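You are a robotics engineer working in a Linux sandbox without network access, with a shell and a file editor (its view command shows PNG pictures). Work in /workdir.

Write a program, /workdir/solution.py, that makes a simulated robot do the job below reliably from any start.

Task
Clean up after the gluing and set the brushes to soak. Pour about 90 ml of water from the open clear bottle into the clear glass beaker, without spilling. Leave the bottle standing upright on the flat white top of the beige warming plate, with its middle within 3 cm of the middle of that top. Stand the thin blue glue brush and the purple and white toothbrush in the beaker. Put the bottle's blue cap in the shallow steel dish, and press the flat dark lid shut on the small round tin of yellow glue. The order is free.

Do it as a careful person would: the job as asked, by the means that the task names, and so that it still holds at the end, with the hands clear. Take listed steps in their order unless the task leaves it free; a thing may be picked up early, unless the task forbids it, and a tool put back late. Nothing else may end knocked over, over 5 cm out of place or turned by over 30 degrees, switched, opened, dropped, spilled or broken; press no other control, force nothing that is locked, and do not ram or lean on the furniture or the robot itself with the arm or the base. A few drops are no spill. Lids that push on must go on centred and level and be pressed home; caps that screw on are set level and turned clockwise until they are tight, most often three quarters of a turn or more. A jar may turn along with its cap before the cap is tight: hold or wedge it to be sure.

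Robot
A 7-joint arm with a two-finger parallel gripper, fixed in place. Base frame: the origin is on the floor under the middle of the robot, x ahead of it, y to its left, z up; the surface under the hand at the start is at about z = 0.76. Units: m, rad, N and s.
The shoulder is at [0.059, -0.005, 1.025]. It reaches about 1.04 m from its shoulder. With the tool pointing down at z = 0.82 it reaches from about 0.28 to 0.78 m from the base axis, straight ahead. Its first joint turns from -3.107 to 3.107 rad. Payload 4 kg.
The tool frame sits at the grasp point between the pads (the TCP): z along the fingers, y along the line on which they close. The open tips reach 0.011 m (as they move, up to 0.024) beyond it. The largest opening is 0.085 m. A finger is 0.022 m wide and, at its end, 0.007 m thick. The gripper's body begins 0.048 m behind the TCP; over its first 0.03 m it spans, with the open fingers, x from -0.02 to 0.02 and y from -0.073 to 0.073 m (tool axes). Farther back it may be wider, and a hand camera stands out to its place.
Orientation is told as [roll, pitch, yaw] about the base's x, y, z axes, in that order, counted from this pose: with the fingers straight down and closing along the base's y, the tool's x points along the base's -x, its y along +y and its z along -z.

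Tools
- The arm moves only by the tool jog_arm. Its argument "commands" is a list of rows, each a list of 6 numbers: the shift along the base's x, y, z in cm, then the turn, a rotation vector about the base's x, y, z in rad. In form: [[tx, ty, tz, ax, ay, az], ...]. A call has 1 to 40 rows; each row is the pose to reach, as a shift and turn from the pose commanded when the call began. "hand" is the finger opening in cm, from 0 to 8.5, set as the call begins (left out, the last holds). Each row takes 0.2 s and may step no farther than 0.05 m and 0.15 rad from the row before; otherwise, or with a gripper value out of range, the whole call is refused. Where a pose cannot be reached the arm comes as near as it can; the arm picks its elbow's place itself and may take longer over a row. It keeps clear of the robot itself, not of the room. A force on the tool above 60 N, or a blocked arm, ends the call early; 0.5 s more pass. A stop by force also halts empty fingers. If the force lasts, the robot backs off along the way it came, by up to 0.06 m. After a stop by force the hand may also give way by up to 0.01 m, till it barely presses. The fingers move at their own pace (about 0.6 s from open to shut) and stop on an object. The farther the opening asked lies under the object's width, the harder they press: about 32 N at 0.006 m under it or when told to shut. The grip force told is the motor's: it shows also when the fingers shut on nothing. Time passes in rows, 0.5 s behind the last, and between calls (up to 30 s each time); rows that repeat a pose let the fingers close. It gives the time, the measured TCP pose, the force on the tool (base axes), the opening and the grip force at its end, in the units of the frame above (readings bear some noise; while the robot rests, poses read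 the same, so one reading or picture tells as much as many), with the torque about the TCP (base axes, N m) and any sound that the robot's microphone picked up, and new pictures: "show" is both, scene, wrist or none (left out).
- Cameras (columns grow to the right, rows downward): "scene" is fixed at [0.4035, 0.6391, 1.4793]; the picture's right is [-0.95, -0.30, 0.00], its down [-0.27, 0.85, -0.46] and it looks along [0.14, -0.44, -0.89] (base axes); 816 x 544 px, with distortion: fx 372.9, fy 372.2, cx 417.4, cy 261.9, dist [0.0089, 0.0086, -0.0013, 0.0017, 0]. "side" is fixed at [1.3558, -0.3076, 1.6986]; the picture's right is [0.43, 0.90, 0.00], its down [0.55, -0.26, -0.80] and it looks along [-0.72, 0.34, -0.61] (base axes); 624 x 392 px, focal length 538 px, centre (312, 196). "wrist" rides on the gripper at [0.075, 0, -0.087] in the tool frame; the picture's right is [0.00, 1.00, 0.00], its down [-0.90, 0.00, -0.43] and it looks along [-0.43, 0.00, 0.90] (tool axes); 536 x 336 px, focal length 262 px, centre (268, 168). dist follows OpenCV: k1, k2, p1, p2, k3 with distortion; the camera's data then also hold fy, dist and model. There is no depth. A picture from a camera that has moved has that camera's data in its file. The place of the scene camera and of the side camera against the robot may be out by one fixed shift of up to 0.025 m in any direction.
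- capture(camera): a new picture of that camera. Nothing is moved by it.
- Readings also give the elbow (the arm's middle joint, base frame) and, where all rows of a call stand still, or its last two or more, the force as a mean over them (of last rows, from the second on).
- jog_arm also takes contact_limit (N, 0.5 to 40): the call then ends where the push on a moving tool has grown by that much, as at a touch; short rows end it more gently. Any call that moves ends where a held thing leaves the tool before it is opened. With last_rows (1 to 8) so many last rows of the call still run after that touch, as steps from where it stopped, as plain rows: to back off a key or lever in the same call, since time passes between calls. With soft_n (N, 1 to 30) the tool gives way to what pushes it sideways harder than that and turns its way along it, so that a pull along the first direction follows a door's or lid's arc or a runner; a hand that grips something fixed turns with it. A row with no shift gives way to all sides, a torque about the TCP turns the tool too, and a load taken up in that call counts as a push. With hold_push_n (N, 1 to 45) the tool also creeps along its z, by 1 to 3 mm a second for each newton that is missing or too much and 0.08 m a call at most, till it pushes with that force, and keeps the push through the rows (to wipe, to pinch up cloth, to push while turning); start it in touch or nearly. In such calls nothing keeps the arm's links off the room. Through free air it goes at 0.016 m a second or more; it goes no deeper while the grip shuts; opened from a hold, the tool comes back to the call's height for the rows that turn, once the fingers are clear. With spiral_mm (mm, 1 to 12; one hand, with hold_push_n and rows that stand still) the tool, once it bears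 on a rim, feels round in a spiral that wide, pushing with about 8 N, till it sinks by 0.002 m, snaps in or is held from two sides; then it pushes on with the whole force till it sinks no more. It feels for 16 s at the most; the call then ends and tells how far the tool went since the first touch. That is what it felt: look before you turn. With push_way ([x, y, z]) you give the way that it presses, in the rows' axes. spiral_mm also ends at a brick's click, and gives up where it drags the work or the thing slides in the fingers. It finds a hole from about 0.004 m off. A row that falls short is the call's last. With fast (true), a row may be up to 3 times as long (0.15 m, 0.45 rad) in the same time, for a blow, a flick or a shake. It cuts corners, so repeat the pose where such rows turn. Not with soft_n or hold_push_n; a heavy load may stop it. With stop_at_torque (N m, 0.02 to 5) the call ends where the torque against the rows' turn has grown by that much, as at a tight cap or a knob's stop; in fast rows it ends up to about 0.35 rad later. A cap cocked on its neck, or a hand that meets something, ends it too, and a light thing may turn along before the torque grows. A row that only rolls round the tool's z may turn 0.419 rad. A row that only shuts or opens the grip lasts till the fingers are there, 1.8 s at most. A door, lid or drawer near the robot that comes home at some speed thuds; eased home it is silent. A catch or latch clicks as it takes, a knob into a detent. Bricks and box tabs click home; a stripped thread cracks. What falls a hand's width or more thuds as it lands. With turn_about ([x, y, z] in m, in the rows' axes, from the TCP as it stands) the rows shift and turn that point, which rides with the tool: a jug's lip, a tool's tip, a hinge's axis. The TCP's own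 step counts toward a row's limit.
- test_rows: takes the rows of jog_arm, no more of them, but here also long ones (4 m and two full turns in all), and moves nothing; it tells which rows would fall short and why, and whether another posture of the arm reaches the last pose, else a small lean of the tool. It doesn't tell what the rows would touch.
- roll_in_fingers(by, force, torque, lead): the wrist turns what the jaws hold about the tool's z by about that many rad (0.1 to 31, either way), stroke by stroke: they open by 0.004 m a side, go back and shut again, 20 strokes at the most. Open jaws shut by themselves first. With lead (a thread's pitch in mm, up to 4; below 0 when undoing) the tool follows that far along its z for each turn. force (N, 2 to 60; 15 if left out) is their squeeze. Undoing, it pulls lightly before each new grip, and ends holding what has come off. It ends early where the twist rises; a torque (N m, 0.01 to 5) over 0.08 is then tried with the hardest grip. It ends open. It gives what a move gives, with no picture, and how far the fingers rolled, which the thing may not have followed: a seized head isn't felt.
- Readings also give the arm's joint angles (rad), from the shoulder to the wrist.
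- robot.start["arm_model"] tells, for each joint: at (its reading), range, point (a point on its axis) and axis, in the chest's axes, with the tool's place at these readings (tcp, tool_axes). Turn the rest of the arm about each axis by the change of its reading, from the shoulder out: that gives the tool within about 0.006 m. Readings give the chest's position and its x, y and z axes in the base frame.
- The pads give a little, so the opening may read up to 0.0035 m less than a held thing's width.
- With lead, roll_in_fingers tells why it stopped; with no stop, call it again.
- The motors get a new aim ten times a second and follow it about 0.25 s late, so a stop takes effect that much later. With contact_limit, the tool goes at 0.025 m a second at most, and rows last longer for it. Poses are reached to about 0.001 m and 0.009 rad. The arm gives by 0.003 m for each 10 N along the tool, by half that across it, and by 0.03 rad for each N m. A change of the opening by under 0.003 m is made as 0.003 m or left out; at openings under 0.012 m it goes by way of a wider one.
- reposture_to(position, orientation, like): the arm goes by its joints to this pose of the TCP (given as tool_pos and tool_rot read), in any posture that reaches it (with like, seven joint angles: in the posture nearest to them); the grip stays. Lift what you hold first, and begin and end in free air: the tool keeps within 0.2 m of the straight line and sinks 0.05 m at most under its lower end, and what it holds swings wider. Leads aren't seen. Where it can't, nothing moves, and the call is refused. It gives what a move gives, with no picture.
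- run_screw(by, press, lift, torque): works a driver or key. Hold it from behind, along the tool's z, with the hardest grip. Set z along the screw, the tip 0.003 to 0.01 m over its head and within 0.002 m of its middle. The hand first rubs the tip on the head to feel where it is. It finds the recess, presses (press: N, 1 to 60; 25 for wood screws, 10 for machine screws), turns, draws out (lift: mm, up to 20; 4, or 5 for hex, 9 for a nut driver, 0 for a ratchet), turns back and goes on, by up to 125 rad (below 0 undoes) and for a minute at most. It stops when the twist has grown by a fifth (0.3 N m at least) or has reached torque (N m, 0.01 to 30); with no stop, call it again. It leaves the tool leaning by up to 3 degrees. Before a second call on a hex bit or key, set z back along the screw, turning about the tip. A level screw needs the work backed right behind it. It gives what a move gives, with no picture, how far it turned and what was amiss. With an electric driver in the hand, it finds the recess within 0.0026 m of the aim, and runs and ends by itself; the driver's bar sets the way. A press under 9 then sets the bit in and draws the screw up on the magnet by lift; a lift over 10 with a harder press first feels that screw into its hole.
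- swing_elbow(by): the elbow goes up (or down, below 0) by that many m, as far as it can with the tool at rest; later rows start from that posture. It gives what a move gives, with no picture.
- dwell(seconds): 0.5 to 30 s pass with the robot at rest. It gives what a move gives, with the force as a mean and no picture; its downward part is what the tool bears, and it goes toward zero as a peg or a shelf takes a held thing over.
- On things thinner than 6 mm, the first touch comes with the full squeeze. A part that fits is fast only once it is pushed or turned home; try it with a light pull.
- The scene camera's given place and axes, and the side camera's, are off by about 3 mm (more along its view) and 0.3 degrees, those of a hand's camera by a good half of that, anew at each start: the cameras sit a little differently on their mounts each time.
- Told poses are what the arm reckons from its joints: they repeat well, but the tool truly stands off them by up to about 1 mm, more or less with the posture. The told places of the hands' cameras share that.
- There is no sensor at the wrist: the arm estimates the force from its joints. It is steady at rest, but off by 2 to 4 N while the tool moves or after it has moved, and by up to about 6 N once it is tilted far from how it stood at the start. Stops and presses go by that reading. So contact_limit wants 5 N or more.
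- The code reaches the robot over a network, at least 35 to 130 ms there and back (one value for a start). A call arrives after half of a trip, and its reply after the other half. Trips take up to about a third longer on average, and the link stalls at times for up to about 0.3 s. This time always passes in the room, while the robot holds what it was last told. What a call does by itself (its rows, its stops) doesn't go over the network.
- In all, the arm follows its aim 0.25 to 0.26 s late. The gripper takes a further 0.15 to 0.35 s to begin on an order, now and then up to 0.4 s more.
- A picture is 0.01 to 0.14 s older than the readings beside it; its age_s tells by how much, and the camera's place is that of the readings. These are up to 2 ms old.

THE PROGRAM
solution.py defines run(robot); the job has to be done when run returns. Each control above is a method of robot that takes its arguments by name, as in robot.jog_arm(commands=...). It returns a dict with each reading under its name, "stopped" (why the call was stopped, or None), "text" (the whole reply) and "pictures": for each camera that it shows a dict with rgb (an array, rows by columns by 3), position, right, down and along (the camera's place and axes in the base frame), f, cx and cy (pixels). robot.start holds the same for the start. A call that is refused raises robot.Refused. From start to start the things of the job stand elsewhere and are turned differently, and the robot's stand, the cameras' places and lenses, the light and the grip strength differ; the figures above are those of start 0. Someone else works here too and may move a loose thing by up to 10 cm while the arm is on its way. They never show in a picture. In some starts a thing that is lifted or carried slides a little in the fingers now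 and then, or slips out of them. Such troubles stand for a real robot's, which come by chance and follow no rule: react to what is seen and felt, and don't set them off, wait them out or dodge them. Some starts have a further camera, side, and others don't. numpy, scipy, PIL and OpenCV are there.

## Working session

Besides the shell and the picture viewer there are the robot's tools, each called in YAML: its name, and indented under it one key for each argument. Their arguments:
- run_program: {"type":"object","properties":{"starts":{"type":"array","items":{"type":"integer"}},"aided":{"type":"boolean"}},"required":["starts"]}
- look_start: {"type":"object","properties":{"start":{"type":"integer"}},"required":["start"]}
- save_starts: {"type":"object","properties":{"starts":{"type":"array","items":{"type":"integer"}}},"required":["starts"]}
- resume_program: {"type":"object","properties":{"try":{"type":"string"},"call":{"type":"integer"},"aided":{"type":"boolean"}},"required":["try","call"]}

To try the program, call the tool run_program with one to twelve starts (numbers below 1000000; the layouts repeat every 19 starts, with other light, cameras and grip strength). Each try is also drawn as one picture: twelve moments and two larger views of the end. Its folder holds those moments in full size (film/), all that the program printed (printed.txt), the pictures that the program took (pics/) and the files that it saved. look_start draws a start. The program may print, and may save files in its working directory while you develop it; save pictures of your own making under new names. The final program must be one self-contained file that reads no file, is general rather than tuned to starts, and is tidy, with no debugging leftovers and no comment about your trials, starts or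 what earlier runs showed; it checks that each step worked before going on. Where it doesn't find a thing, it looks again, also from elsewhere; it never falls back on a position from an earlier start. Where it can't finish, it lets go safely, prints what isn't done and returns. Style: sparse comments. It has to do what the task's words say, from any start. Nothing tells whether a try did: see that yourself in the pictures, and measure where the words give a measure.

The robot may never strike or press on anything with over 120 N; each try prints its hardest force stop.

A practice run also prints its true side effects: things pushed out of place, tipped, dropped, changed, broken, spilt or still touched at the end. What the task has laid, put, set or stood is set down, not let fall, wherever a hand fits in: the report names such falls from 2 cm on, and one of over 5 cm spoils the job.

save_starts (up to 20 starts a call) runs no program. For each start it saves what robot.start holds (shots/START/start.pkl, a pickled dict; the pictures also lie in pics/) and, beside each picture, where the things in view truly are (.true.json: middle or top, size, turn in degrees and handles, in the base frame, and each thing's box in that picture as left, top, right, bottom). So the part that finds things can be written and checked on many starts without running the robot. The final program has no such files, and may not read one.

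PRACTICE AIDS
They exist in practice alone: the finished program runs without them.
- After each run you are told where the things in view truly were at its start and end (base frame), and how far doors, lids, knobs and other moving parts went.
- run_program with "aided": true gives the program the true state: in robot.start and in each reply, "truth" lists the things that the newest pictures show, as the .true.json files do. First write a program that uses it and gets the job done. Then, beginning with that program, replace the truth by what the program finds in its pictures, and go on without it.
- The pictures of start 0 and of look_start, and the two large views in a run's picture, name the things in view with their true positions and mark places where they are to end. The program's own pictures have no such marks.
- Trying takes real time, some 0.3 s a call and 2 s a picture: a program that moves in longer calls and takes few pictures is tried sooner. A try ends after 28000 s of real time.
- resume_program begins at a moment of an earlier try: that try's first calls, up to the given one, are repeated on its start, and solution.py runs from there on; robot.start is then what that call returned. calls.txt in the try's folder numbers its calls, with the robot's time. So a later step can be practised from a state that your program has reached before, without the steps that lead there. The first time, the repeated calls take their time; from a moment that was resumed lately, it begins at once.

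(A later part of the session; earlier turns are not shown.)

```bash
cd /workdir && cat solution.py | sed -n 520,1000p
```

```text
def height_map(views, patch, tallest=0.2):
    """Height at which the views agree on the texture of each cell, unless its rays are better explained elsewhere."""
    textures = []
    for view in views:
        grey = np.log(view.rgb.mean(-1) + 20)
        detail = cv2.GaussianBlur(grey, (0, 0), 1.0) - cv2.GaussianBlur(grey, (0, 0), 3.0)
        free = cv2.erode(view.free, np.ones((7, 7)))
        detail = detail / np.sqrt(cv2.GaussianBlur(detail ** 2, (0, 0), 3.0) + 0.035 ** 2) * free
        textures.append(np.dstack([detail, detail ** 2, free]))
    best, heights = np.zeros(patch.shape, np.float32), np.zeros(patch.shape, np.float32)
    for height in np.arange(0, tallest, 0.004):
        total, power, count = cv2.split(sum(v.flat(t, patch, height) for v, t in zip(views, textures)))
        pairs, square = (cv2.GaussianBlur(a, (0, 0), 2.0) for a in (total ** 2 - power, count * (count - 1)))
        agreement = pairs / (square + 5)
        heights[agreement > best] = height
        best = np.maximum(best, agreement)
    sure = best > 0.2
    points, score, votes = np.c_[patch.places()[sure], TABLE + heights[sure]], best[sure], np.zeros(sure.sum())
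    for view in views:
        column, row = np.round(view.pixels(points)).astype(int).T
        inside = (column >= 0) & (column < view.free.shape[1]) & (row >= 0) & (row < view.free.shape[0])
        pixel, strongest = (row[inside], column[inside]), np.zeros_like(view.free)
        np.maximum.at(strongest, pixel, score[inside])
        first = score[inside] > 0.7 * cv2.dilate(strongest, np.ones((5, 5)))[pixel]
        votes[inside] += view.free[pixel] * (first - 0.5)
    sure[sure] = votes > 0
    return heights * sure


def find_wall(views, patch, heights):
    """Middle, facing, half length and top of the tall straight board, followed along its top for as long as its colour lasts."""
    points, tops = patch.places()[heights > 0.14], heights[heights > 0.14]
    if len(points) < 60:
        return None
    trials = [(a, np.histogram(points @ heading(a)[:2], np.arange(-1.5, 1.5, 0.004))) for a in np.arange(-1.57, 1.57, 0.02)]
    angle, (counts, edges) = max(trials, key=lambda t: ndimage.uniform_filter1d(t[1][0] * 1.0, 3).max())
    across, along = heading(angle)[:2], heading(angle + np.pi / 2)[:2]
    offset = edges[np.argmax(ndimage.uniform_filter1d(counts * 1.0, 3))] + 0.002
    own = np.abs(points @ across - offset) < 0.012
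    offset -= np.sign(offset) * 0.006
    top, sure = np.median(tops[own]), points[own] @ along
    steps = np.arange(-1.0, 1.0, 0.005)
    line_points = np.c_[offset * across + steps[:, None] * along, np.full(len(steps), TABLE + top - 0.008)]
    colours = np.array([v.at(v.rgb, line_points) for v in views]) + 10
    seen = np.array([v.at(v.free, line_points) > 0.99 for v in views])
    hues = colours / colours.sum(-1, keepdims=True)
    known = np.abs(steps[:, None] - sure).min(1) < 0.005
    alike = (norm(hues - np.median(hues[seen & known], 0)) < 0.05) & seen
    goes_on = ndimage.uniform_filter1d((alike.sum(0) + 0.1) / (seen.sum(0) + 0.1), 7) > 0.5
    parts, _ = ndimage.label(goes_on | known)
    span = steps[np.isin(parts, parts[np.searchsorted(steps, np.percentile(sure, [10, 30, 50, 70, 90]))]) & (parts > 0)]
    return offset * across + (span.min() + span.max()) / 2 * along, angle, np.ptp(span) / 2, top


def filled(heights, cell, bridge):
    """Closes the outlines in a height map to solid shapes and drops specks."""
    solid, link = np.zeros_like(heights), np.ones((int(bridge / cell),) * 2)
    for level in np.arange(0.014, heights.max(), 0.008):
        tall = heights > level
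        parts, _ = ndimage.label(cv2.dilate(tall.astype(np.uint8), link))
        for n, box in enumerate(ndimage.find_objects(parts), 1):
            cells = np.argwhere(tall[box] & (parts[box] == n)) + [box[0].start, box[1].start]
            if len(cells) * cell ** 2 > 6e-5:
                cv2.fillConvexPoly(solid, cv2.convexHull(cells[:, ::-1].astype(np.int32)), float(level) + 0.006)
    return solid


def fixtures(views, patch, movable, near):
    """Heights of all that stands about, but for the `movable` circles. The board is sought at x under `near`."""
    heights, places = height_map(views, patch), patch.places()
    apart = np.min([norm(places - xy) - radius for xy, radius in movable], 0)
    heights[apart < 0.012] = 0
    wall = find_wall(views, patch, heights * (places[..., 0] < near))
    if wall is None:
        return filled(heights, patch.cell, 0.02)
    middle, angle, half, top = wall
    ahead, aside = (places - middle) @ heading(angle)[:2], np.abs((places - middle) @ heading(angle + np.pi / 2)[:2])
    board = (ahead < 0.006) & (ahead > -0.03) & (aside < half + 0.015)
    sockets = (ahead > 0) & (ahead < 0.042) & (aside < half - 0.015)
    plugs = filled(np.minimum(heights, top) * sockets * (ahead > 0.012), patch.cell, 0.005)
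    return np.max([filled(heights * (ahead > 0.045), patch.cell, 0.02), board * (top + 0.028), plugs,
                   sockets * (apart > 0.04) * (top - 0.02)], 0)


# ---------------------------------------------------------------- close measuring

def circle(radius, height, count=48):
    return radius * heading(np.arange(count) * 2 * np.pi / count) + height * UP


def placed(pose, points):
    return pose[0] + points @ pose[1].T


def silhouette(view, pose, radius, height):
    """Outline of a low cylinder: its foot where the wall faces the camera, else its top."""
    foot = placed(pose, circle(radius, 0.0, 72))
    facing = ((foot - pose[0]) * (view.position - foot)).sum(-1) > 0
    return foot + np.where(facing, 0.0, height)[:, None] * pose[1][:, 2]


def normals(curve):
    return unit(np.gradient(curve, axis=-2))[..., ::-1] * [1, -1]


def trace(view, outline, spreads, reaches):
    """Offsets, each about within its spread, that lay curves on edges; and the share of the curves that do."""
    offsets, share = np.zeros(len(spreads)), 0.0
    for reach in reaches:
        pixels = view.pixels(outline(offsets))
        normal = normals(pixels)
        steps = np.arange(-reach, reach + 0.01, 0.2)
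        samples = pixels[..., None, :] + steps[:, None] * normal[..., None, :]
        step = 0.8 * normal[..., None, :]
        edge = norm(view.sample(view.rgb, samples + step) - view.sample(view.rgb, samples - step))
        edge = ndimage.gaussian_filter1d(ndimage.uniform_filter1d(edge, 3, -2), 3.0, -1)
        goal = (pixels * normal).sum(-1) + steps[edge.argmax(-1)]
        seen = view.sample(view.free, samples).min(-1) > 0.99
        weight = seen * ramp(edge.max(-1) - edge.min(-1), 2, 14)

        def misses(trial):
            return (view.pixels(outline(trial)) * normal).sum(-1) - goal

        offsets = optimize.least_squares(lambda t: np.r_[(weight * misses(t)).ravel(), 0.5 * t / spreads], offsets,
                                         x_scale=spreads, loss="cauchy", f_scale=0.12 * reach + 0.2).x
        share = ((weight > 0.2) & (np.abs(misses(offsets)) < 0.8)).sum() / max(seen.sum(), 20)
    return offsets, share


def lock_on(view, outline, trials):
    """The trial whose outline lies best on edges."""
    pixels = view.pixels(np.array([outline(trial) for trial in trials]))
    step, soft = 3 * normals(pixels), cv2.GaussianBlur(view.rgb, (0, 0), 1.5)
    edge = ramp(norm(view.sample(soft, pixels + step) - view.sample(soft, pixels - step)), 3, 25)
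    return trials[np.argmax((edge * view.sample(view.free, pixels)).reshape(len(trials), -1).sum(1))]


def mount_error(views):
    """How far the camera sits off its told place, in the tool's axes, by the edges of the pads in the mean of the views."""
    picture, pose, gap = views[0].shot
    mean = View(dict(picture, rgb=np.mean([view.rgb for view in views], 0)), pose, gap)
    mean.free[:] = 1
    ends = np.array([[(7, 0.1, 0), (-7, 0.1, 0)], [(-11, 0.1, -5), (-11, 0.1, -34)], [(10.9, 1.55, -4), (10.9, 1.55, -34)],
                     [(10.9, 6.75, -12), (10.9, 6.75, -34)], [(10.9, 2.5, -37.4), (10.9, 5.8, -37.4)]]) / 1000
    edges = np.linspace(ends[:, 0], ends[:, 1], 16, axis=1) + [0, gap / 2, tip_reach(gap)]

    def outline(offsets):
        return placed(pose, np.r_[edges, edges * [1, -1, 1]] - offsets @ CAMERA_AXES)

    aside = np.linspace(-0.005, 0.005, 11)
    rough = lock_on(mean, outline, np.stack(grid(aside, aside, np.linspace(-0.012, 0.012, 13)), -1))
    more, share = trace(mean, lambda o: outline(rough + o), np.array([0.003, 0.003, 0.006]), (3, 2, 1.6))
    return (rough + more) @ CAMERA_AXES * (share > 0.6)


def fit_lid(view, tool, held):
    """How the lid truly sits in the fingers; None if it isn't seen."""
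    def outline(offsets):
        return silhouette(view, compose(tool, (held[0] + offsets, held[1])), *ROUND["lid"][:2])

    shifts = np.stack(grid(np.linspace(-0.02, 0.02, 21), [0.0], np.linspace(-0.014, 0.014, 15)), -1)
    fits = []
    for rough in np.zeros(3), lock_on(view, outline, shifts):
        more, share = trace(view, lambda o: outline(rough + o), np.array([0.003, 0.001, 0.002]), (6, 4, 2, 1.6))
        fits.append((share - 5 * norm(rough + more), rough + more))
    merit, offsets = max(fits, key=lambda f: f[0])
    return (held[0] + offsets, held[1]) if merit > 0.4 else None


def fit_bottle(view, tool, held):
    """How the bottle sits in the fingers after a slide, by the dark ring of its mouth; None if no slide is seen."""
    mouth = placed(held, ROUND["bottle"].height * UP)
    grey = np.log(cv2.GaussianBlur(view.rgb.mean(-1), (0, 0), 1.0) + 10)

    def rings(offsets, radii):
        points = np.concatenate([circle(radius, 0.0) for radius in radii]) @ flipped(about_y(offsets[..., 3]) @ held[1])
        points = placed(tool, points + (mouth + offsets[..., :3] @ CAMERA_AXES)[..., None, :])
        return points.reshape(offsets.shape[:-1] + (len(radii), -1, 3))

    def merit(trials, margin):
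        levels = view.at(grey, rings(trials, np.add.outer(MOUTH, [-margin, margin]).ravel()))
        darkness = np.tanh((levels[:, [0, 3]] - levels[:, [1, 2]]) / 0.15).mean((1, 2))
        at_pads = trials[:, :3] @ CAMERA_AXES + mouth - about_y(trials[:, 3]) @ mouth
        return darkness - 8 * norm(at_pads) - 0.15 * np.abs(trials[:, 3])

    along, across, aside, angle = grid(np.arange(-10, 4) * 0.003, np.arange(-3, 4) * 0.004, [-0.001, 0, 0.001],
                                       np.arange(-40, 26) * 0.018)
    axes = np.array([held[1][:, 2], np.cross([0, 1, 0], held[1][:, 2]), [0, 1, 0]])
    trials = np.c_[(about_y(angle) @ mouth - mouth + np.c_[along, across, aside] @ axes) @ CAMERA_AXES.T, angle]
    trials = trials[np.argsort(-merit(trials, 0.0008))[:8]]
    steps = np.array([0.001, 0.001, 0.003, 0.1]) * np.stack(grid(*[np.arange(-2, 3)] * 4), -1)
    for scale, margin in (0.4, 0.0005), (0.15, 0.0003):
        trials = (trials[:, None] + scale * steps).reshape(-1, 4)
        trials = trials[np.argsort(-merit(trials, margin))[:3]]
    more, _ = trace(view, lambda o: rings(trials[0] + o, MOUTH), np.array([0.001, 0.001, 0.002, 0.05]), (2.4, 1.6))
    offsets = trials[0] + more
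    shift, spin = offsets[:3] @ CAMERA_AXES, about_y(offsets[3])
    moved, still = merit(np.array([offsets, np.zeros(4)]), 0.0005)
    if moved < max(0.3, still + 0.1) or norm(np.cross(shift, unit(mouth - CAMERA_AT))) < 0.002:
        return None
    return mouth + shift + spin @ (held[0] - mouth), spin @ held[1]


def fit_ring(view, xy, radius, height):
    """Middle of a level ring, more exactly."""
    offsets, share = trace(view, lambda o: at_height(xy + o[:2], 0.0) + circle(radius + o[2], height, 72),
                           np.full(3, 0.002), (2.4, 1.6, 1.6))
    return xy + offsets[:2] if share > 0.4 else xy


# ---------------------------------------------------------------- water

BORE, BEAKER_WALL, BEAKER_FLOOR = 0.0326, 0.0345, 0.002
LIP = np.array([0.018, 0.0, 0.136])
TILTS = np.arange(0.7, 1.91, 0.01)


def volume_left(tilt):
    """The ml that the bottle keeps at this tilt."""
    x, z = grid(np.arange(-0.03275, 0.033, 0.0005), np.arange(0.00325, 0.136, 0.0005))
    width = 2 * np.sqrt(np.maximum(np.interp(z, [0.088, 0.112], [0.033, 0.0155]) ** 2 - x ** 2, 0))
    weir = max(h * np.cos(tilt) - 0.0155 * np.sin(tilt) for h in (0.112, 0.136)) + 0.001
    return 0.25 * (width * ramp(weir - z * np.cos(tilt) + x * np.sin(tilt), -0.0005, 0.0005)).sum()


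VOLUMES = np.array([volume_left(tilt) for tilt in TILTS])


def volume_at(tilt):
    return float(np.interp(tilt, TILTS, VOLUMES))


def tilt_for(left):
    return float(np.interp(-left, -VOLUMES, TILTS))


def bottle_over(xy, head, tilt):
    """Pose of the bottle with its lip over the middle of the beaker and its wall clear of the rim."""
    down = np.linspace(0, LIP[2], 273)
    out = np.interp(down, [0.024, 0.048], [0.002, 0.017])
    spare = np.interp(tilt, [0.6, 1.3], [0.022, 0.0])
    over = down * np.sin(tilt) - out * np.cos(tilt) < 0.044 + spare
    drop = max((down * np.cos(tilt) + out * np.sin(tilt))[over].max(), 0.007)
    frame = about_z(head) @ about_y(tilt)
    return at_height(xy, ROUND["beaker"].height + drop + 0.008 + spare) - apply(frame, LIP), frame


def exposed_like(view, other):
    return view.rgb * np.median((other.rgb + 5) / (view.rgb + 5), (0, 1))


def stirring(first, second, lip):
    """How far the change between two views below the lip stands out from their noise."""
    change = norm(cv2.GaussianBlur(second.rgb - exposed_like(first, second), (0, 0), 1.5))
    aside = unit(np.cross(lip - first.position, UP))
    across, down = np.meshgrid(np.linspace(-0.008, 0.008, 41), np.linspace(-0.001, 0.03, 61))
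    near = first.at(change, lip + across[..., None] * aside - down[..., None] * UP)
    return np.percentile(near, 97) / (np.median(change) + 0.5)


def rim_seen(view, xy):
    """True if the beaker's rim, or the part of it that is in view, lies there."""
    patch = Patch.around(xy, 0.042, 0.001)
    total, count = ring_votes([view], patch, *ROUND["beaker"].rings[0][:2])
    return (total / np.maximum(count, 0.25))[norm(patch.places() - xy) < 0.007].max() > 0.35


def beaker_middle(views, xy, way):
    """The beaker's place along the way of sight, more exactly, by the dark line of its near rim."""
    trials = at_height(xy, ROUND["beaker"].height) + np.linspace(-0.003, 0.003, 61)[:, None] * heading(way)
    arc, darkness = heading(way + np.linspace(-1.1, 1.1, 61)), 0
    for view in views:
        grey = np.log(cv2.GaussianBlur(view.rgb.mean(-1), (0, 0), 0.7) + 10)
        inner, rim, outer = (view.at(grey, trials[:, None] - (BEAKER_WALL + off) * arc) for off in (-0.002, 0, 0.002))
        darkness = darkness + np.tanh((np.minimum(inner, outer) - rim) / 0.15).mean(1)
    return trials[np.argmax(darkness), :2]


def gauge(before, after, xy, least):
    """The ml in the beaker, by how far up its far wall the picture has changed since it held `least`."""
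    amounts, way = np.arange(least, 180.0, 0.5), bearing(at_height(xy, 0.0) - after.position)
    levels = at_height(beaker_middle([before, after], xy, way), BEAKER_FLOOR + amounts * 1e-6 / (np.pi * BORE ** 2))
    points, old = levels[:, None] + BEAKER_WALL * heading(way + np.linspace(-0.9, 0.9, 61)), exposed_like(before, after)
    change = norm(ndimage.gaussian_filter(after.at(after.rgb, points) - before.at(old, points), (1, 1.5, 0), mode="nearest"))
    texture = before.at(cv2.GaussianBlur(norm(cv2.morphologyEx(old, cv2.MORPH_GRADIENT, np.ones((3, 3)))), (0, 0), 1.0), points)
    trust = 1 / (1 + (texture / 40) ** 2)
    wet = (trust * (ramp(change - 0.15 * texture, 4, 14) - 0.5)).sum(1) / (trust.sum(1) + 3)
    return float(amounts[np.argmax(np.cumsum(wet))])


# ---------------------------------------------------------------- moving

Leg = namedtuple("Leg", "pose balls skip", defaults=[()])
TRAVEL_HEIGHT = 0.31
IMPOSSIBLE = -9.0


class Arm:
    def __init__(self, robot):
        self.robot, self.last = robot, robot.start
        self.kin, self.room = Kinematics(robot.start), Room()
        self.room.cylinders["arm"] = [(self.kin.shoulder[:2], 0.06, self.kin.shoulder[2] - TABLE + 0.06)]
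        self.pose, self.heard = self.measured(), ""

    def measured(self):
        frame = Rotation.from_euler("xyz", self.last["tool_rot"]).as_matrix() @ TOOL_DOWN
        return np.array(self.last["tool_pos"], float), frame

    @property
    def joints(self):
        return np.array(self.last["joint angles"], float)

    @property
    def gap(self):
        return self.last["finger_gap"]

    def follow(self, poses, **options):
        """Returns False if the arm stopped or fell short."""
        for i in range(0, len(poses), 40):
            part = poses[i:i + 40]
            rows = [np.r_[100 * (p - self.pose[0]), turn_of(r @ self.pose[1].T)].tolist() for p, r in part]
            self.last = self.robot.jog_arm(commands=rows, **options)
            self.heard += self.last["text"].partition("heard:")[2].partition("\n")[0]
            if self.last["stopped"] or "out of reach" in self.last["text"]:
                self.pose = self.measured()
                return False
            self.pose = part[-1]
        return True

    def attempt(self, *poses, step=0.035, angle=0.1, **options):
        path = route([self.pose, *poses], step, angle)[1:]
        return self.follow(path + path[-1:], **options)

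    def go(self, *poses, **options):
        if not self.attempt(*poses, **options):
            raise Failed("the arm was stopped on its way")
        real = self.measured()
        if norm(real[0] - self.pose[0]) > 0.0018 or norm(turn_of(real[1] @ self.pose[1].T)) > 0.015:
            self.pose = real

    def grip(self, gap):
        self.follow([self.pose] * 6, hand=100 * float(np.clip(gap, 0, 0.085)))

    def reposture(self, pose, q):
        rot = Rotation.from_matrix(pose[1] @ TOOL_DOWN).as_euler("xyz")
        try:
            self.last = self.robot.reposture_to(position=pose[0].tolist(), orientation=rot.tolist(), like=q.tolist())
        except self.robot.Refused:
            return False
        self.pose = self.measured()
        if self.last["stopped"]:
            raise Failed("the arm was stopped on its way")
        arrived = norm(self.pose[0] - pose[0]) < 0.004
        if arrived:
            self.pose = pose
        return arrived

    def overhead(self, pose):
        """A pose high above this one, drawn in as far as the arm's reach needs."""
        place = pose[0] + np.maximum(TABLE + TRAVEL_HEIGHT - pose[0][..., 2:], 0) * UP
        wrist = place - self.kin.lengths[2] * pose[1][..., 2] - self.kin.shoulder
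        most = np.sqrt(np.maximum((self.kin.lengths[:2].sum() - 0.04) ** 2 - wrist[..., 2] ** 2, 0))
        return place - np.maximum(norm(wrist[..., :2]) - most, 0)[..., None] * heading(bearing(wrist)), pose[1]

    def rehearse(self, q, path):
        """Follows the path in thought. Returns the least room left to the joints' limits and to the arm's links."""
        slack, clear = np.full(len(q), 1.0), np.full(len(q), 1.0)
        for pose in path:
            before = q
            q, error, points = self.kin.track(q, pose, 2)
            lost = (error > 0.002) | (np.abs(q - before).max(1) > 0.5)
            slack = np.minimum(slack, np.where(lost, -1, self.kin.slack(q)))
            clear = np.minimum(clear, self.room.arm_clearance(points))
        return slack, clear

    def ways(self, legs, cost, from_here=False):
        """Candidates for which all legs can be moved, best first, each as (index, poses, first posture, score)."""
        if from_here:
            legs = [legs[0]._replace(pose=self.pose)] + legs
        clear = np.full(len(cost), 1.0)
        for before, leg in zip(legs, legs[1:]):
            alive = np.flatnonzero(clear > 0)
            for pose in line(take(before.pose, alive), take(leg.pose, alive), 0.02, 0.15) if len(alive) else ():
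                clear[alive] = np.minimum(clear[alive], self.room.hand_clearance(pose, leg.balls, leg.skip))
        merit = np.interp(clear, [0.0, 0.007, 0.025], [0.0, 0.45, 0.75]) - cost
        free = np.array([i for i in np.argsort(-merit) if clear[i] > 0], int)
        for part in np.split(free, np.arange(300, len(free), 300)) if len(free) else ():
            index, swivel = grid(part, [0.0] if from_here else [0.0, -0.35, 0.35, -0.7, 0.7])
            poses = [take(leg.pose, index) for leg in legs]
            q = np.tile(self.joints, (len(index), 1)) if from_here else self.kin.posture(poses[0], swivel)
            slack, links = self.rehearse(q, route(poses))
            score = merit[index] + np.minimum(slack, 0.4) + 6 * np.minimum(links, 0.04) - 0.08 * np.abs(swivel)
            good = np.array([i for i in np.argsort(-score) if slack[i] > 0.08 and links[i] > 0], int)
            for i in good[np.sort(np.unique(index[good], return_index=True)[1])][:30]:
                yield index[i], [take(pose, i) for pose in poses[from_here:]], q[i], score[i]

    def ease(self, legs, cost, leads_on=lambda index: True):
        return next((score for index, _, _, score in self.ways(legs, cost) if leads_on(index)), IMPOSSIBLE)

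    def possible(self, *plan):
        return self.ease(*plan) > IMPOSSIBLE

    def set_out(self, legs, cost, leads_on=lambda index: True, steady=False):
        """Goes to the first leg of the best candidate, in a straight line if `steady`. Returns its index and its poses."""
        for index, poses, q, _ in self.ways(legs, cost, steady):
            if not leads_on(index):
                continue
            if steady:
                self.go(poses[0], step=0.025)
                return index, poses
            if self.reposture(poses[0], q):
                slack, links = self.rehearse(self.joints[None], route(poses))
                if slack[0] > 0.04 and links[0] > -0.005:
                    return index, poses
        raise NoWay("the arm finds no free way")


# ---------------------------------------------------------------- knowing the bench

Spot = namedtuple("Spot", "xy angle lift", defaults=[0.0, 0.0])
BENCH = (0.12, -0.75), (1.02, 0.8)
HEADS = np.arange(24) * np.pi / 12
OPEN = 0.085
RISES = [0.0, 0.05, 0.11]


def cell_for(name):
    return 0.003 if name in STICK else 0.0015


def body_balls(name):
    """Balls that cover a thing, in its own frame."""
    if name in STICK:
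        return np.array([(x, 0, 0, 0.007) for x in np.arange(0.005, STICK[name].length, 0.012)])
    radius, height = ROUND[name][:2]
    if name != "bottle":
        return np.c_[circle(radius - height / 2, height / 2, 10), np.full(10, height / 2)]
    walls = np.concatenate([circle(radius - 0.012, h, 8) for h in (0.012, 0.045, 0.08)])
    return np.r_[np.c_[walls, np.full(24, 0.012)], [[0, 0, 0.12, 0.02]]]


def with_load(balls, name, held):
    body = body_balls(name)
    return np.r_[balls, np.c_[placed(held, body[:, :3]), body[:, 3]]]


def place_at(name, spot):
    return at_height(spot.xy, spot.lift + (0.006 if name in STICK else 0.0)), about_z(spot.angle)


class Bench(Arm):
    """Keeps track of where the things are."""

    def __init__(self, robot):
        super().__init__(robot)
        self.spots, self.stale, self.trail, self.ground = {}, set(), [], []
        self.load = self.held = self.plate = self.view = None
        self.mount = np.zeros(3)

    def look(self):
        return View(self.robot.capture(camera="wrist")["pictures"]["wrist"], self.measured(), self.gap, self.mount)

    def look_past_load(self):
        self.view = self.look()
        return self.view.without(placed(self.pose, self.load_corners())) if self.load else self.view

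    def load_corners(self):
        balls = with_load(np.zeros((0, 4)), self.load, self.held)
        return (balls[:, None, :3] + 1.1 * balls[:, None, 3:] * np.r_[np.eye(3), -np.eye(3)]).reshape(-1, 3)

    def place_of(self, name):
        return place_at(name, self.spots[name])

    def note(self, name, spot):
        self.spots[name] = spot
        self.stale.discard(name)
        if name in STICK:
            steps = np.linspace(0.005, STICK[name].length - 0.005, 14)
            parts = [(spot.xy + s * heading(spot.angle)[:2], 0.008, 0.016) for s in steps]
        elif name == "bottle":
```

```bash
cd /workdir && cat solution.py | sed -n 1000,1400p
```

```text
        elif name == "bottle":
            parts = [(spot.xy, 0.036, 0.1), (spot.xy, 0.021, 0.137)]
        elif name == "dispenser":
            corners = spot.xy + 0.028 * heading(spot.angle + np.arange(1, 8, 2) * np.pi / 4)[:, :2]
            parts = [(spot.xy, 0.03, 0.076), (spot.xy, 0.025, 0.093)] + [(xy, 0.011, 0.076) for xy in corners]
        else:
            parts = [(spot.xy, *ROUND[name][:2])]
        self.room.cylinders[name] = [(xy, radius, top + spot.lift) for xy, radius, top in parts]
        if name != "bottle":
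            self.ground += [xy + circle(radius, 0.0, 8)[:, :2] for xy, radius, _ in parts]

    def known(self, name):
        return name in self.spots and name not in self.stale

    def lying(self, name):
        """True if the thing is known to be on the bench itself."""
        return self.known(name) and not self.spots[name].lift

    def best_round(self, name, views, patch, lift):
        """Place and score of a round thing, away from the others and rather where it was before."""
        kind, places = ROUND[name], patch.places()
        others = [other for other in ROUND if other not in (name, self.load) and not lift
                  and (self.lying(other) or other == "bottle" and self.known(other))]
        score = plain = round_score(views, patch, kind, lift)
        if others and len(views) < 3:
            for other in others:
                radius, height = ROUND[other][:2]
                outline = placed(self.place_of(other), np.r_[circle(radius, 0.0), circle(radius, height)])
                views = [view.without(outline) for view in views]
            score = round_score(views, patch, kind, lift)
        for other in others:
            score = score * (norm(places - self.spots[other].xy) > ROUND[other].radius + 0.6 * kind.radius)
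        near = patch.peak(plain * (norm(places - self.spots[name].xy) < 0.012)) if name in self.spots else (None, -1)
        return near if near[1] > 0.65 * score.max() else patch.peak(score)

    def detect(self, name, views, patch, margin=0.0, lift=0.0):
        """Notes the thing if the views show it in the patch."""
        if name in STICK:
            score, xy, angle = find_stick(views, patch, STICK[name], self.spots.get(name, Spot(None)).angle)
            least = 0.28
        else:
            (xy, score), angle, least = self.best_round(name, views, patch, lift), 0.0, ROUND[name].least
        if score > least + margin:
            self.note(name, Spot(xy, angle, lift))
        else:
            self.stale.add(name)
        return score > least + margin

    def confirm(self, name):
        """Takes one look at the place where the thing should be, and around it."""
        xy, angle, lift = self.spots[name]
        views = [self.look_past_load()]
        if name in STICK:
            return self.detect(name, views, Patch.around(xy + STICK[name].handle / 2 * heading(angle)[:2], 0.17, 0.002), 0.05)
        return self.detect(name, views, Patch.around(xy, ROUND[name].radius + 0.13, 0.001), 0.05, lift)

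    def scan_poses(self, turned=0.0):
        arcs = [(0.41, 0.15, np.linspace(1.27, -1.13, 7)), (0.53, CAMERA_TILT, np.linspace(-0.87, 1.5, 8)),
                (0.7, CAMERA_TILT, np.linspace(0.8, -0.5, 5))]
        for distance, lean, heads in arcs:
            for head in heads + turned:
                frame = hand_frame(head, lean)
                yield at_height(self.kin.shoulder, 0.43) + distance * heading(head) - frame @ CAMERA_AT, frame

    def scan(self, poses):
        if self.load == "bottle":
            raise Failed("the bottle has to be set down for a look round")
        views = []
        for pose in poses:
            if self.reposture(pose, self.kin.posture(pose, np.zeros(1))[0]):
                views.append(self.look_past_load())
        if not views:
            raise Failed("the arm can't get a view of the bench")
        return views

    def seek(self, name, views):
        """Notes the thing wherever it is on the bench. A stick is first sought near the other things: pens look alike."""
        areas, known = [BENCH], [spot.xy for spot in self.spots.values()]
        if name in STICK and known:
            areas.insert(0, np.clip([np.min(known, 0) - 0.3, np.max(known, 0) + 0.3], *BENCH))
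        return any(self.detect(name, views, Patch(*area, cell_for(name))) for area in areas)

    def survey(self):
        views, names = [], [*ROUND, *STICK]
        for turned in (0.0, 0.17):
            views += self.scan(self.scan_poses(turned))
            self.mount = mount_error(views)
            views = [View(*view.shot, self.mount) for view in views]
            for name in names:
                if name not in self.spots:
                    self.seek(name, views)
            score, angle, xy = find_plate(views, Patch(*BENCH, 0.003))
            self.plate = xy if score > 0.5 else None
            if self.plate is not None and set(names) <= {"pot", "dispenser", *self.spots}:
                break
        if "dispenser" in self.spots:
            self.note("dispenser", self.spots["dispenser"]._replace(angle=angle))
        loose = [part[:2] for parts in self.room.cylinders.values() for part in parts]
        patch = Patch(*BENCH, 0.0025)
        self.room.furnish(patch, fixtures(views, patch, loose, xy[0] - 0.15))

    def search(self, name):
        """Looks for a thing that isn't where it was: near by first, then all over the bench."""
        if name in self.spots:
            xy = self.spots[name].xy
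            poses = list(self.scan_poses())
            nearest = sorted(np.argsort([norm(p[:2] - xy) for p, _ in poses])[:6])
            if self.detect(name, self.scan([poses[i] for i in nearest]), Patch.around(xy, 0.27, cell_for(name))):
                return
        if not self.seek(name, self.scan(self.scan_poses(0.08))):
            raise Failed(f"the {name} is nowhere to be seen")

    def need(self, *names):
        for name in names:
            if not self.known(name):
                self.search(name)

    def inspect(self, point):
        """Two views from above, a little to either side."""
        head, lean = grid(HEADS, [0.15, 0.3, CAMERA_TILT, 0.6])
        poses = [self.overhead(sighting(hand_frame(head, lean), point, 0.32, side, 0.15)) for side in (-0.2, 0.2)]
        away = norm(poses[0][0] + apply(poses[0][1], CAMERA_AT) - point - 0.3 * UP)
        cost = 2 * away + 0.05 * np.abs(wrap(head - bearing(point)))
        _, (_, second) = self.set_out([Leg(pose, hand_balls(OPEN)) for pose in poses], cost)
        views = [self.look()]
        self.go(second)
        return views + [self.look()]

    def revisit(self, name, height):
        """Two views of a vessel, wherever it stands by now."""
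        for _ in range(3):
            self.need(name)
            xy = self.spots[name].xy
            views = self.inspect(at_height(xy, height))
            if not self.detect(name, views, Patch.around(xy, 0.07, 0.0015)) or norm(self.spots[name].xy - xy) > 0.012:
                self.search(name)
            if norm(self.spots[name].xy - xy) < 0.012:
                return views
        raise Failed(f"the {name} doesn't stay where it was seen")

    def step_to(self, *poses, **options):
        self.trail += [self.pose, *poses[:-1]]
        self.go(*poses, **options)

    def retreat(self):
        while self.trail:
            self.go(self.trail[-1], step=0.025 if self.load == "bottle" else 0.035)
            self.trail.pop()

    def carry_low(self, legs, cost):
        """Sets out from here on a low way, round the tall things, in place of the first leg. Goes up if there is none."""
        scores = np.full(len(cost), IMPOSSIBLE)
        for index, _, _, score in self.ways(legs, cost):
            scores[index] = score
        swing = norm(turn_of(legs[1].pose[1] @ self.pose[1].T))
        index, aside, rise = grid(np.flatnonzero((scores > scores.max() - 0.3) & (swing < 3.0)), np.arange(-3, 4) * 0.06, RISES)
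        wide, legs = legs[0].balls + [0, 0, 0, 0.01], [leg._replace(pose=take(leg.pose, index)) for leg in legs[1:]]
        across = (legs[0].pose[0] - self.pose[0]) * [1, 1, 0]
        first = self.pose[0] + aside[:, None] * heading(bearing(across) + np.pi / 2) + rise[:, None] * UP
        beneath = np.linspace(first, first + across, 12, axis=1) * [1, 1, 0] + (TABLE + 0.05) * UP
        cost = 4 * rise + np.abs(aside) + 0.5 * (self.room.clearance(beneath, 0.02) < 0) - scores[index]
        detour = [Leg((first, self.pose[1]), wide), Leg((first + across, legs[0].pose[1]), wide)]
        for choice, poses, _, _ in self.ways(detour + legs, cost, from_here=True):
            for pose in poses[:2]:
                self.step_to(pose, step=0.025)
            return index[choice], poses[1:]
        return self.retreat()

    def approach(self, name, plan, looks=1):
        """Moves the first legs of a plan, with a look at the thing after each. Returns the choice and the other legs."""
        blind = []
        for _ in range(4):
            self.need(name)
            planned, shift = self.place_of(name), (np.zeros(3), np.eye(3))
            legs, cost, *leads_on = plan()
            cost = cost + sum(norm(turn_of(legs[1].pose[1] @ frame.T)) < 0.4 for frame in blind)
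            low = self.carry_low(legs, cost) if self.trail else None
            index, poses = low or self.set_out(legs, cost, *leads_on, steady=self.load == "bottle")
            for pose in poses[1:looks + 1]:
                self.step_to(compose(shift, pose))
                if not self.confirm(name):
                    blind.append(pose[1])
                    break
                seen = self.place_of(name)
                shift = compose(seen, inverse(planned))
                clear = min(self.room.hand_clearance(compose(shift, p), *leg[1:]) for p, leg in zip(poses[1:], legs[1:]))
                if norm(seen[0] - planned[0]) > 0.012 or norm(turn_of(shift[1])) > 0.12 or clear < -0.002:
                    break
            else:
                return index, [compose(shift, pose) for pose in poses[looks + 1:]]
            self.retreat()
        self.stale.add(name)
        raise Failed(f"the {name} doesn't stay where it was seen")


# ---------------------------------------------------------------- taking up and setting down

NODS = [0.0, 0.5]


def pinch(xy, head, lean, width, low):
    """The tool pose that puts the pads round a flat thing with their lowest corner at the height `low`."""
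    tip = tip_reach(width)
    back = tip * np.sin(lean) - 0.011 * np.cos(lean) * np.clip(lean / 0.7, -1, 1)
    height = low + tip * np.cos(lean) + 0.011 * np.abs(np.sin(lean))
    return at_height((0, 0), height) + np.r_[xy, 0] - back[..., None] * heading(head), hand_frame(head, lean)


def width_of(name):
    return STICK[name].width if name in STICK else 2 * ROUND[name].radius


class Hand(Bench):
    def holds(self):
        return abs(self.gap - width_of(self.load)) < 0.006 and self.last["finger_force"] > 5

    def check_hold(self):
        if not self.holds():
            raise Failed(f"the {self.load} isn't in the fingers")

    def balls(self):
        return with_load(hand_balls(self.gap), self.load, self.held)

    def carrying(self, place):
        """The tool pose that has the held thing at that place."""
        return compose(place, inverse(self.held))

    def carried(self):
        return compose(self.measured(), self.held)

    def refit(self, view):
        self.check_hold()
        fit = fit_lid if self.load == "lid" else fit_bottle
        self.held = fit(view, self.measured(), self.held) or self.held

    def close_on(self, name, pose, opening=OPEN):
        if opening < OPEN:
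            self.grip(opening)
        self.trail.append(self.pose)
        if not self.attempt(pose, step=0.005, contact_limit=9):
            self.stale.add(name)
            raise Failed(f"the hand met something on its way to the {name}")
        self.grip(0.0)
        place = self.place_of(name)
        if name in ROUND:
            place = place[0], about_z(bearing(pose[1][:, 0]))
        self.load, self.held = name, compose(inverse(self.measured()), place)
        self.held[0][1] = 0.0
        del self.room.cylinders[name]
        self.check_hold()

    def touch_down(self, pose):
        self.step_to(raised(pose, 0.014), step=0.02)
        self.check_hold()
        self.attempt(raised(pose, -0.008), step=0.002, contact_limit=6)
        self.check_hold()

    def release(self, spot, room=0.016):
        name, self.load = self.load, None
        self.grip(self.gap + room)
        if spot:
            self.note(name, spot)

    def bringings(self, name, held, target, height, distance):
        """Legs for carrying a flat thing up to another, looking at that from the distance, and laying it on it."""
        xy, balls = self.spots[target].xy, with_load(hand_balls(width_of(name)), name, held)
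        head, farther = grid(HEADS, [0.0, 0.035, 0.07])
        down = compose((at_height(xy, height), about_z(head)), inverse(held))
        view = sighting(down[1], at_height(xy, 0.02), (distance + farther)[:, None], up=0.28)
        return [Leg(self.overhead(view), balls, [name]), Leg(view, balls, [name]), Leg(raised(down, 0.05), balls, [name]),
                Leg(down, hand_balls(width_of(name) + 0.016), [name, target])], 4 * farther

    def fetch(self, name, low, target, height, distance):
        """Picks up a flat round thing and takes it near another. Returns the pose in which it rests on that."""
        width, leans = width_of(name), np.arange(0, 0.85, 0.1)
        grips = inverse(pinch((0, 0), 0 * leans, leans, width, low))
        ease = [self.ease(*self.bringings(name, compose(take(grips, i), (TABLE * UP, np.eye(3))), target, height, distance))
                for i in range(len(leans))]
        head, lean = grid(HEADS, leans)

        def plan():
            xy, _, lift = self.spots[name]
            grasp = pinch(xy, head, lean, width, low + lift)
            hover = raised(grasp, 0.06)
            return [Leg(self.overhead(hover), hand_balls(OPEN)), Leg(hover, hand_balls(OPEN), [name]),
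                    Leg(grasp, hand_balls(min(width + 0.022, OPEN)), [name])], 0.3 * lean - np.interp(lean, leans, ease)

        self.grip(OPEN)
        _, (grasp,) = self.approach(name, plan)
        self.close_on(name, grasp, width + 0.022)
        self.go(self.trail.pop(), step=0.015)
        self.check_hold()
        return self.approach(target, lambda: self.bringings(name, self.held, target, height, distance))[1][-1]

    def settings(self, place, nod=0.0):
        """Legs for setting the held thing down at these places and drawing the hand off it."""
        down, balls = self.carrying(place), self.balls()
        empty = hand_balls(min(self.gap + 0.016, OPEN))
        hover, away = raised(down, 0.05), backed(down, 0.09) if self.load == "bottle" else raised(down, 0.05)
        return [Leg(self.overhead(nodded(hover, nod)), balls), Leg(hover, balls), Leg(down, empty), Leg(away, empty),
                Leg(self.overhead(nodded(away, nod)), empty)]

    def set_down(self, spot):
        name = self.load
        angles, nod = grid([spot.angle] if name in STICK else HEADS, NODS if name == "bottle" else [0.0])
        legs = self.settings(place_at(name, spot._replace(angle=angles)), nod)
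        index, (_, hover, down, away, above) = self.set_out(legs, 0.3 * nod, steady=name == "bottle")
        self.step_to(hover, step=0.025)
        if name == "bottle":
            self.refit(self.look())
            down = self.carrying(place_at(name, spot._replace(angle=angles[index])))
        self.touch_down(down)
        self.release(spot)
        self.trail = [above]
        self.go(away, step=0.015)
        self.retreat()

    def put_back(self):
        """Sets what is held down where it came from, or else on a free place near there."""
        home, body = self.spots[self.load], body_balls(self.load)
        offsets = np.r_[np.zeros((1, 3)), circle(0.02, 0.0, 6), circle(0.045, 0.0, 8), circle(0.075, 0.0, 10)]
        spots = [Spot(home.xy + offset[:2], home.angle) for offset in offsets]
        spots = [s for s in spots if self.room.clearance(placed(place_at(self.load, s), body[:, :3]), body[:, 3]) > 0]
        for spot in [home] * (self.load == "bottle" and home.lift > 0) + spots:
            with suppress(NoWay):
                return self.set_down(spot)
        raise NoWay(f"there is no place for the {self.load}")

    def let_go(self):
        """Lowers what is held till it rests on something, and takes the hand off it."""
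        (place, frame), name = self.carried(), self.load
        spot = Spot(place[:2], bearing(frame[:, 0]))
        down = self.carrying(place_at(name, spot))
        self.attempt((self.pose[0], down[1]), step=0.02)
        self.attempt(raised(down, -0.005), step=0.005, contact_limit=6)
        self.release(spot)
        self.stale.add(name)
        self.attempt(backed(self.pose, 0.09), self.overhead(backed(self.pose, 0.09)), step=0.015)

    def recover(self):
        """Gets the hand out, and what it holds back on the bench."""
        for _ in range(3):
            try:
                if self.load and not self.holds():
                    self.spots[self.load] = Spot(self.carried()[0][:2])
                    self.stale.add(self.load)
                    self.release(None, 0.03)
                self.retreat()
                return self.put_back() if self.load else None
            except Failed:
                self.trail = self.trail[:-1]
        self.trail = []
        if self.load:
            self.let_go()


# ---------------------------------------------------------------- the job

WANTED_ML, LEAST_ML_PER_RAD = 90.0, 260.0
BOTTLE_GRIP, BOTTLE_LEAN, LOOK_TILT = 0.068, 0.96, 0.5
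TWISTS = [-0.75, -0.4, 0.0, 0.4, 0.75]
DISH_FLOOR, TIN_RIM, LID_SEAT, SKIRT = 0.008, 0.02, 0.013, 0.0305


class Job(Hand):
    def __init__(self, robot):
        super().__init__(robot)
        self.poured, self.left, self.shut, self.standing = 0.0, None, False, {}

    # ---- water

    def pourings(self, held, head, side, twist):
        """Legs from a look past the bottle at the beaker to the steepest tilt over it, `twist` aside of the hand's heading."""
        xy, balls = self.spots["beaker"].xy, with_load(hand_balls(0.07), "bottle", held)
        over = [compose(bottle_over(xy, head + twist, tilt), inverse(spun(held, twist)))
                for tilt in np.linspace(LOOK_TILT, TILTS[-1], 8)]
        view = sighting(hand_frame(head, BOTTLE_LEAN - LOOK_TILT), at_height(xy, 0.02), 0.28, 0.62 * side)
        return [Leg(pose, balls) for pose in (self.overhead(view), view, raised(view, 0.04), over[0])
                ] + [Leg(pose, balls, ["beaker"]) for pose in over[1:]]

    def pick_bottle(self, to_pour):
        pours = [np.linspace(-2.1, 2.1, 9), [-1, 1], TWISTS] if to_pour else [[0.0]] * 3
        head, nod, swing, side, twist = grid(HEADS, NODS, *pours)
        held = compose(inverse((BOTTLE_GRIP * UP, hand_frame(0.0, BOTTLE_LEAN))), (np.zeros(3), np.eye(3)))
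        empty, full = hand_balls(OPEN), with_load(hand_balls(0.07), "bottle", held)

        def plan():
            xy, _, lift = self.spots["bottle"]
            grasp = np.tile(at_height(xy, lift + BOTTLE_GRIP), (len(head), 1)), hand_frame(head, BOTTLE_LEAN)
            far, near, lifted = backed(grasp, 0.1), backed(grasp, 0.05), raised(backed(grasp, 0.018), 0.04)
            legs = [Leg(near, empty), Leg(grasp, empty), Leg(lifted, hand_balls(0.07)),
                    Leg(self.overhead(nodded(lifted, nod)), full)]
            legs += self.pourings(held, head + swing, side, twist) if to_pour else []
            legs = [Leg(self.overhead(nodded(far, 0.45)), empty), Leg(far, empty)
                    ] + [leg._replace(skip=[*leg.skip, "bottle"]) for leg in legs]
            return legs, 0.03 * np.abs(swing) + 0.1 * nod + 0.15 * np.abs(twist)

        self.grip(OPEN)
        _, (grasp, lifted, above, *_) = self.approach("bottle", plan, looks=2)
        self.close_on("bottle", grasp)
        self.trail = [above]
```

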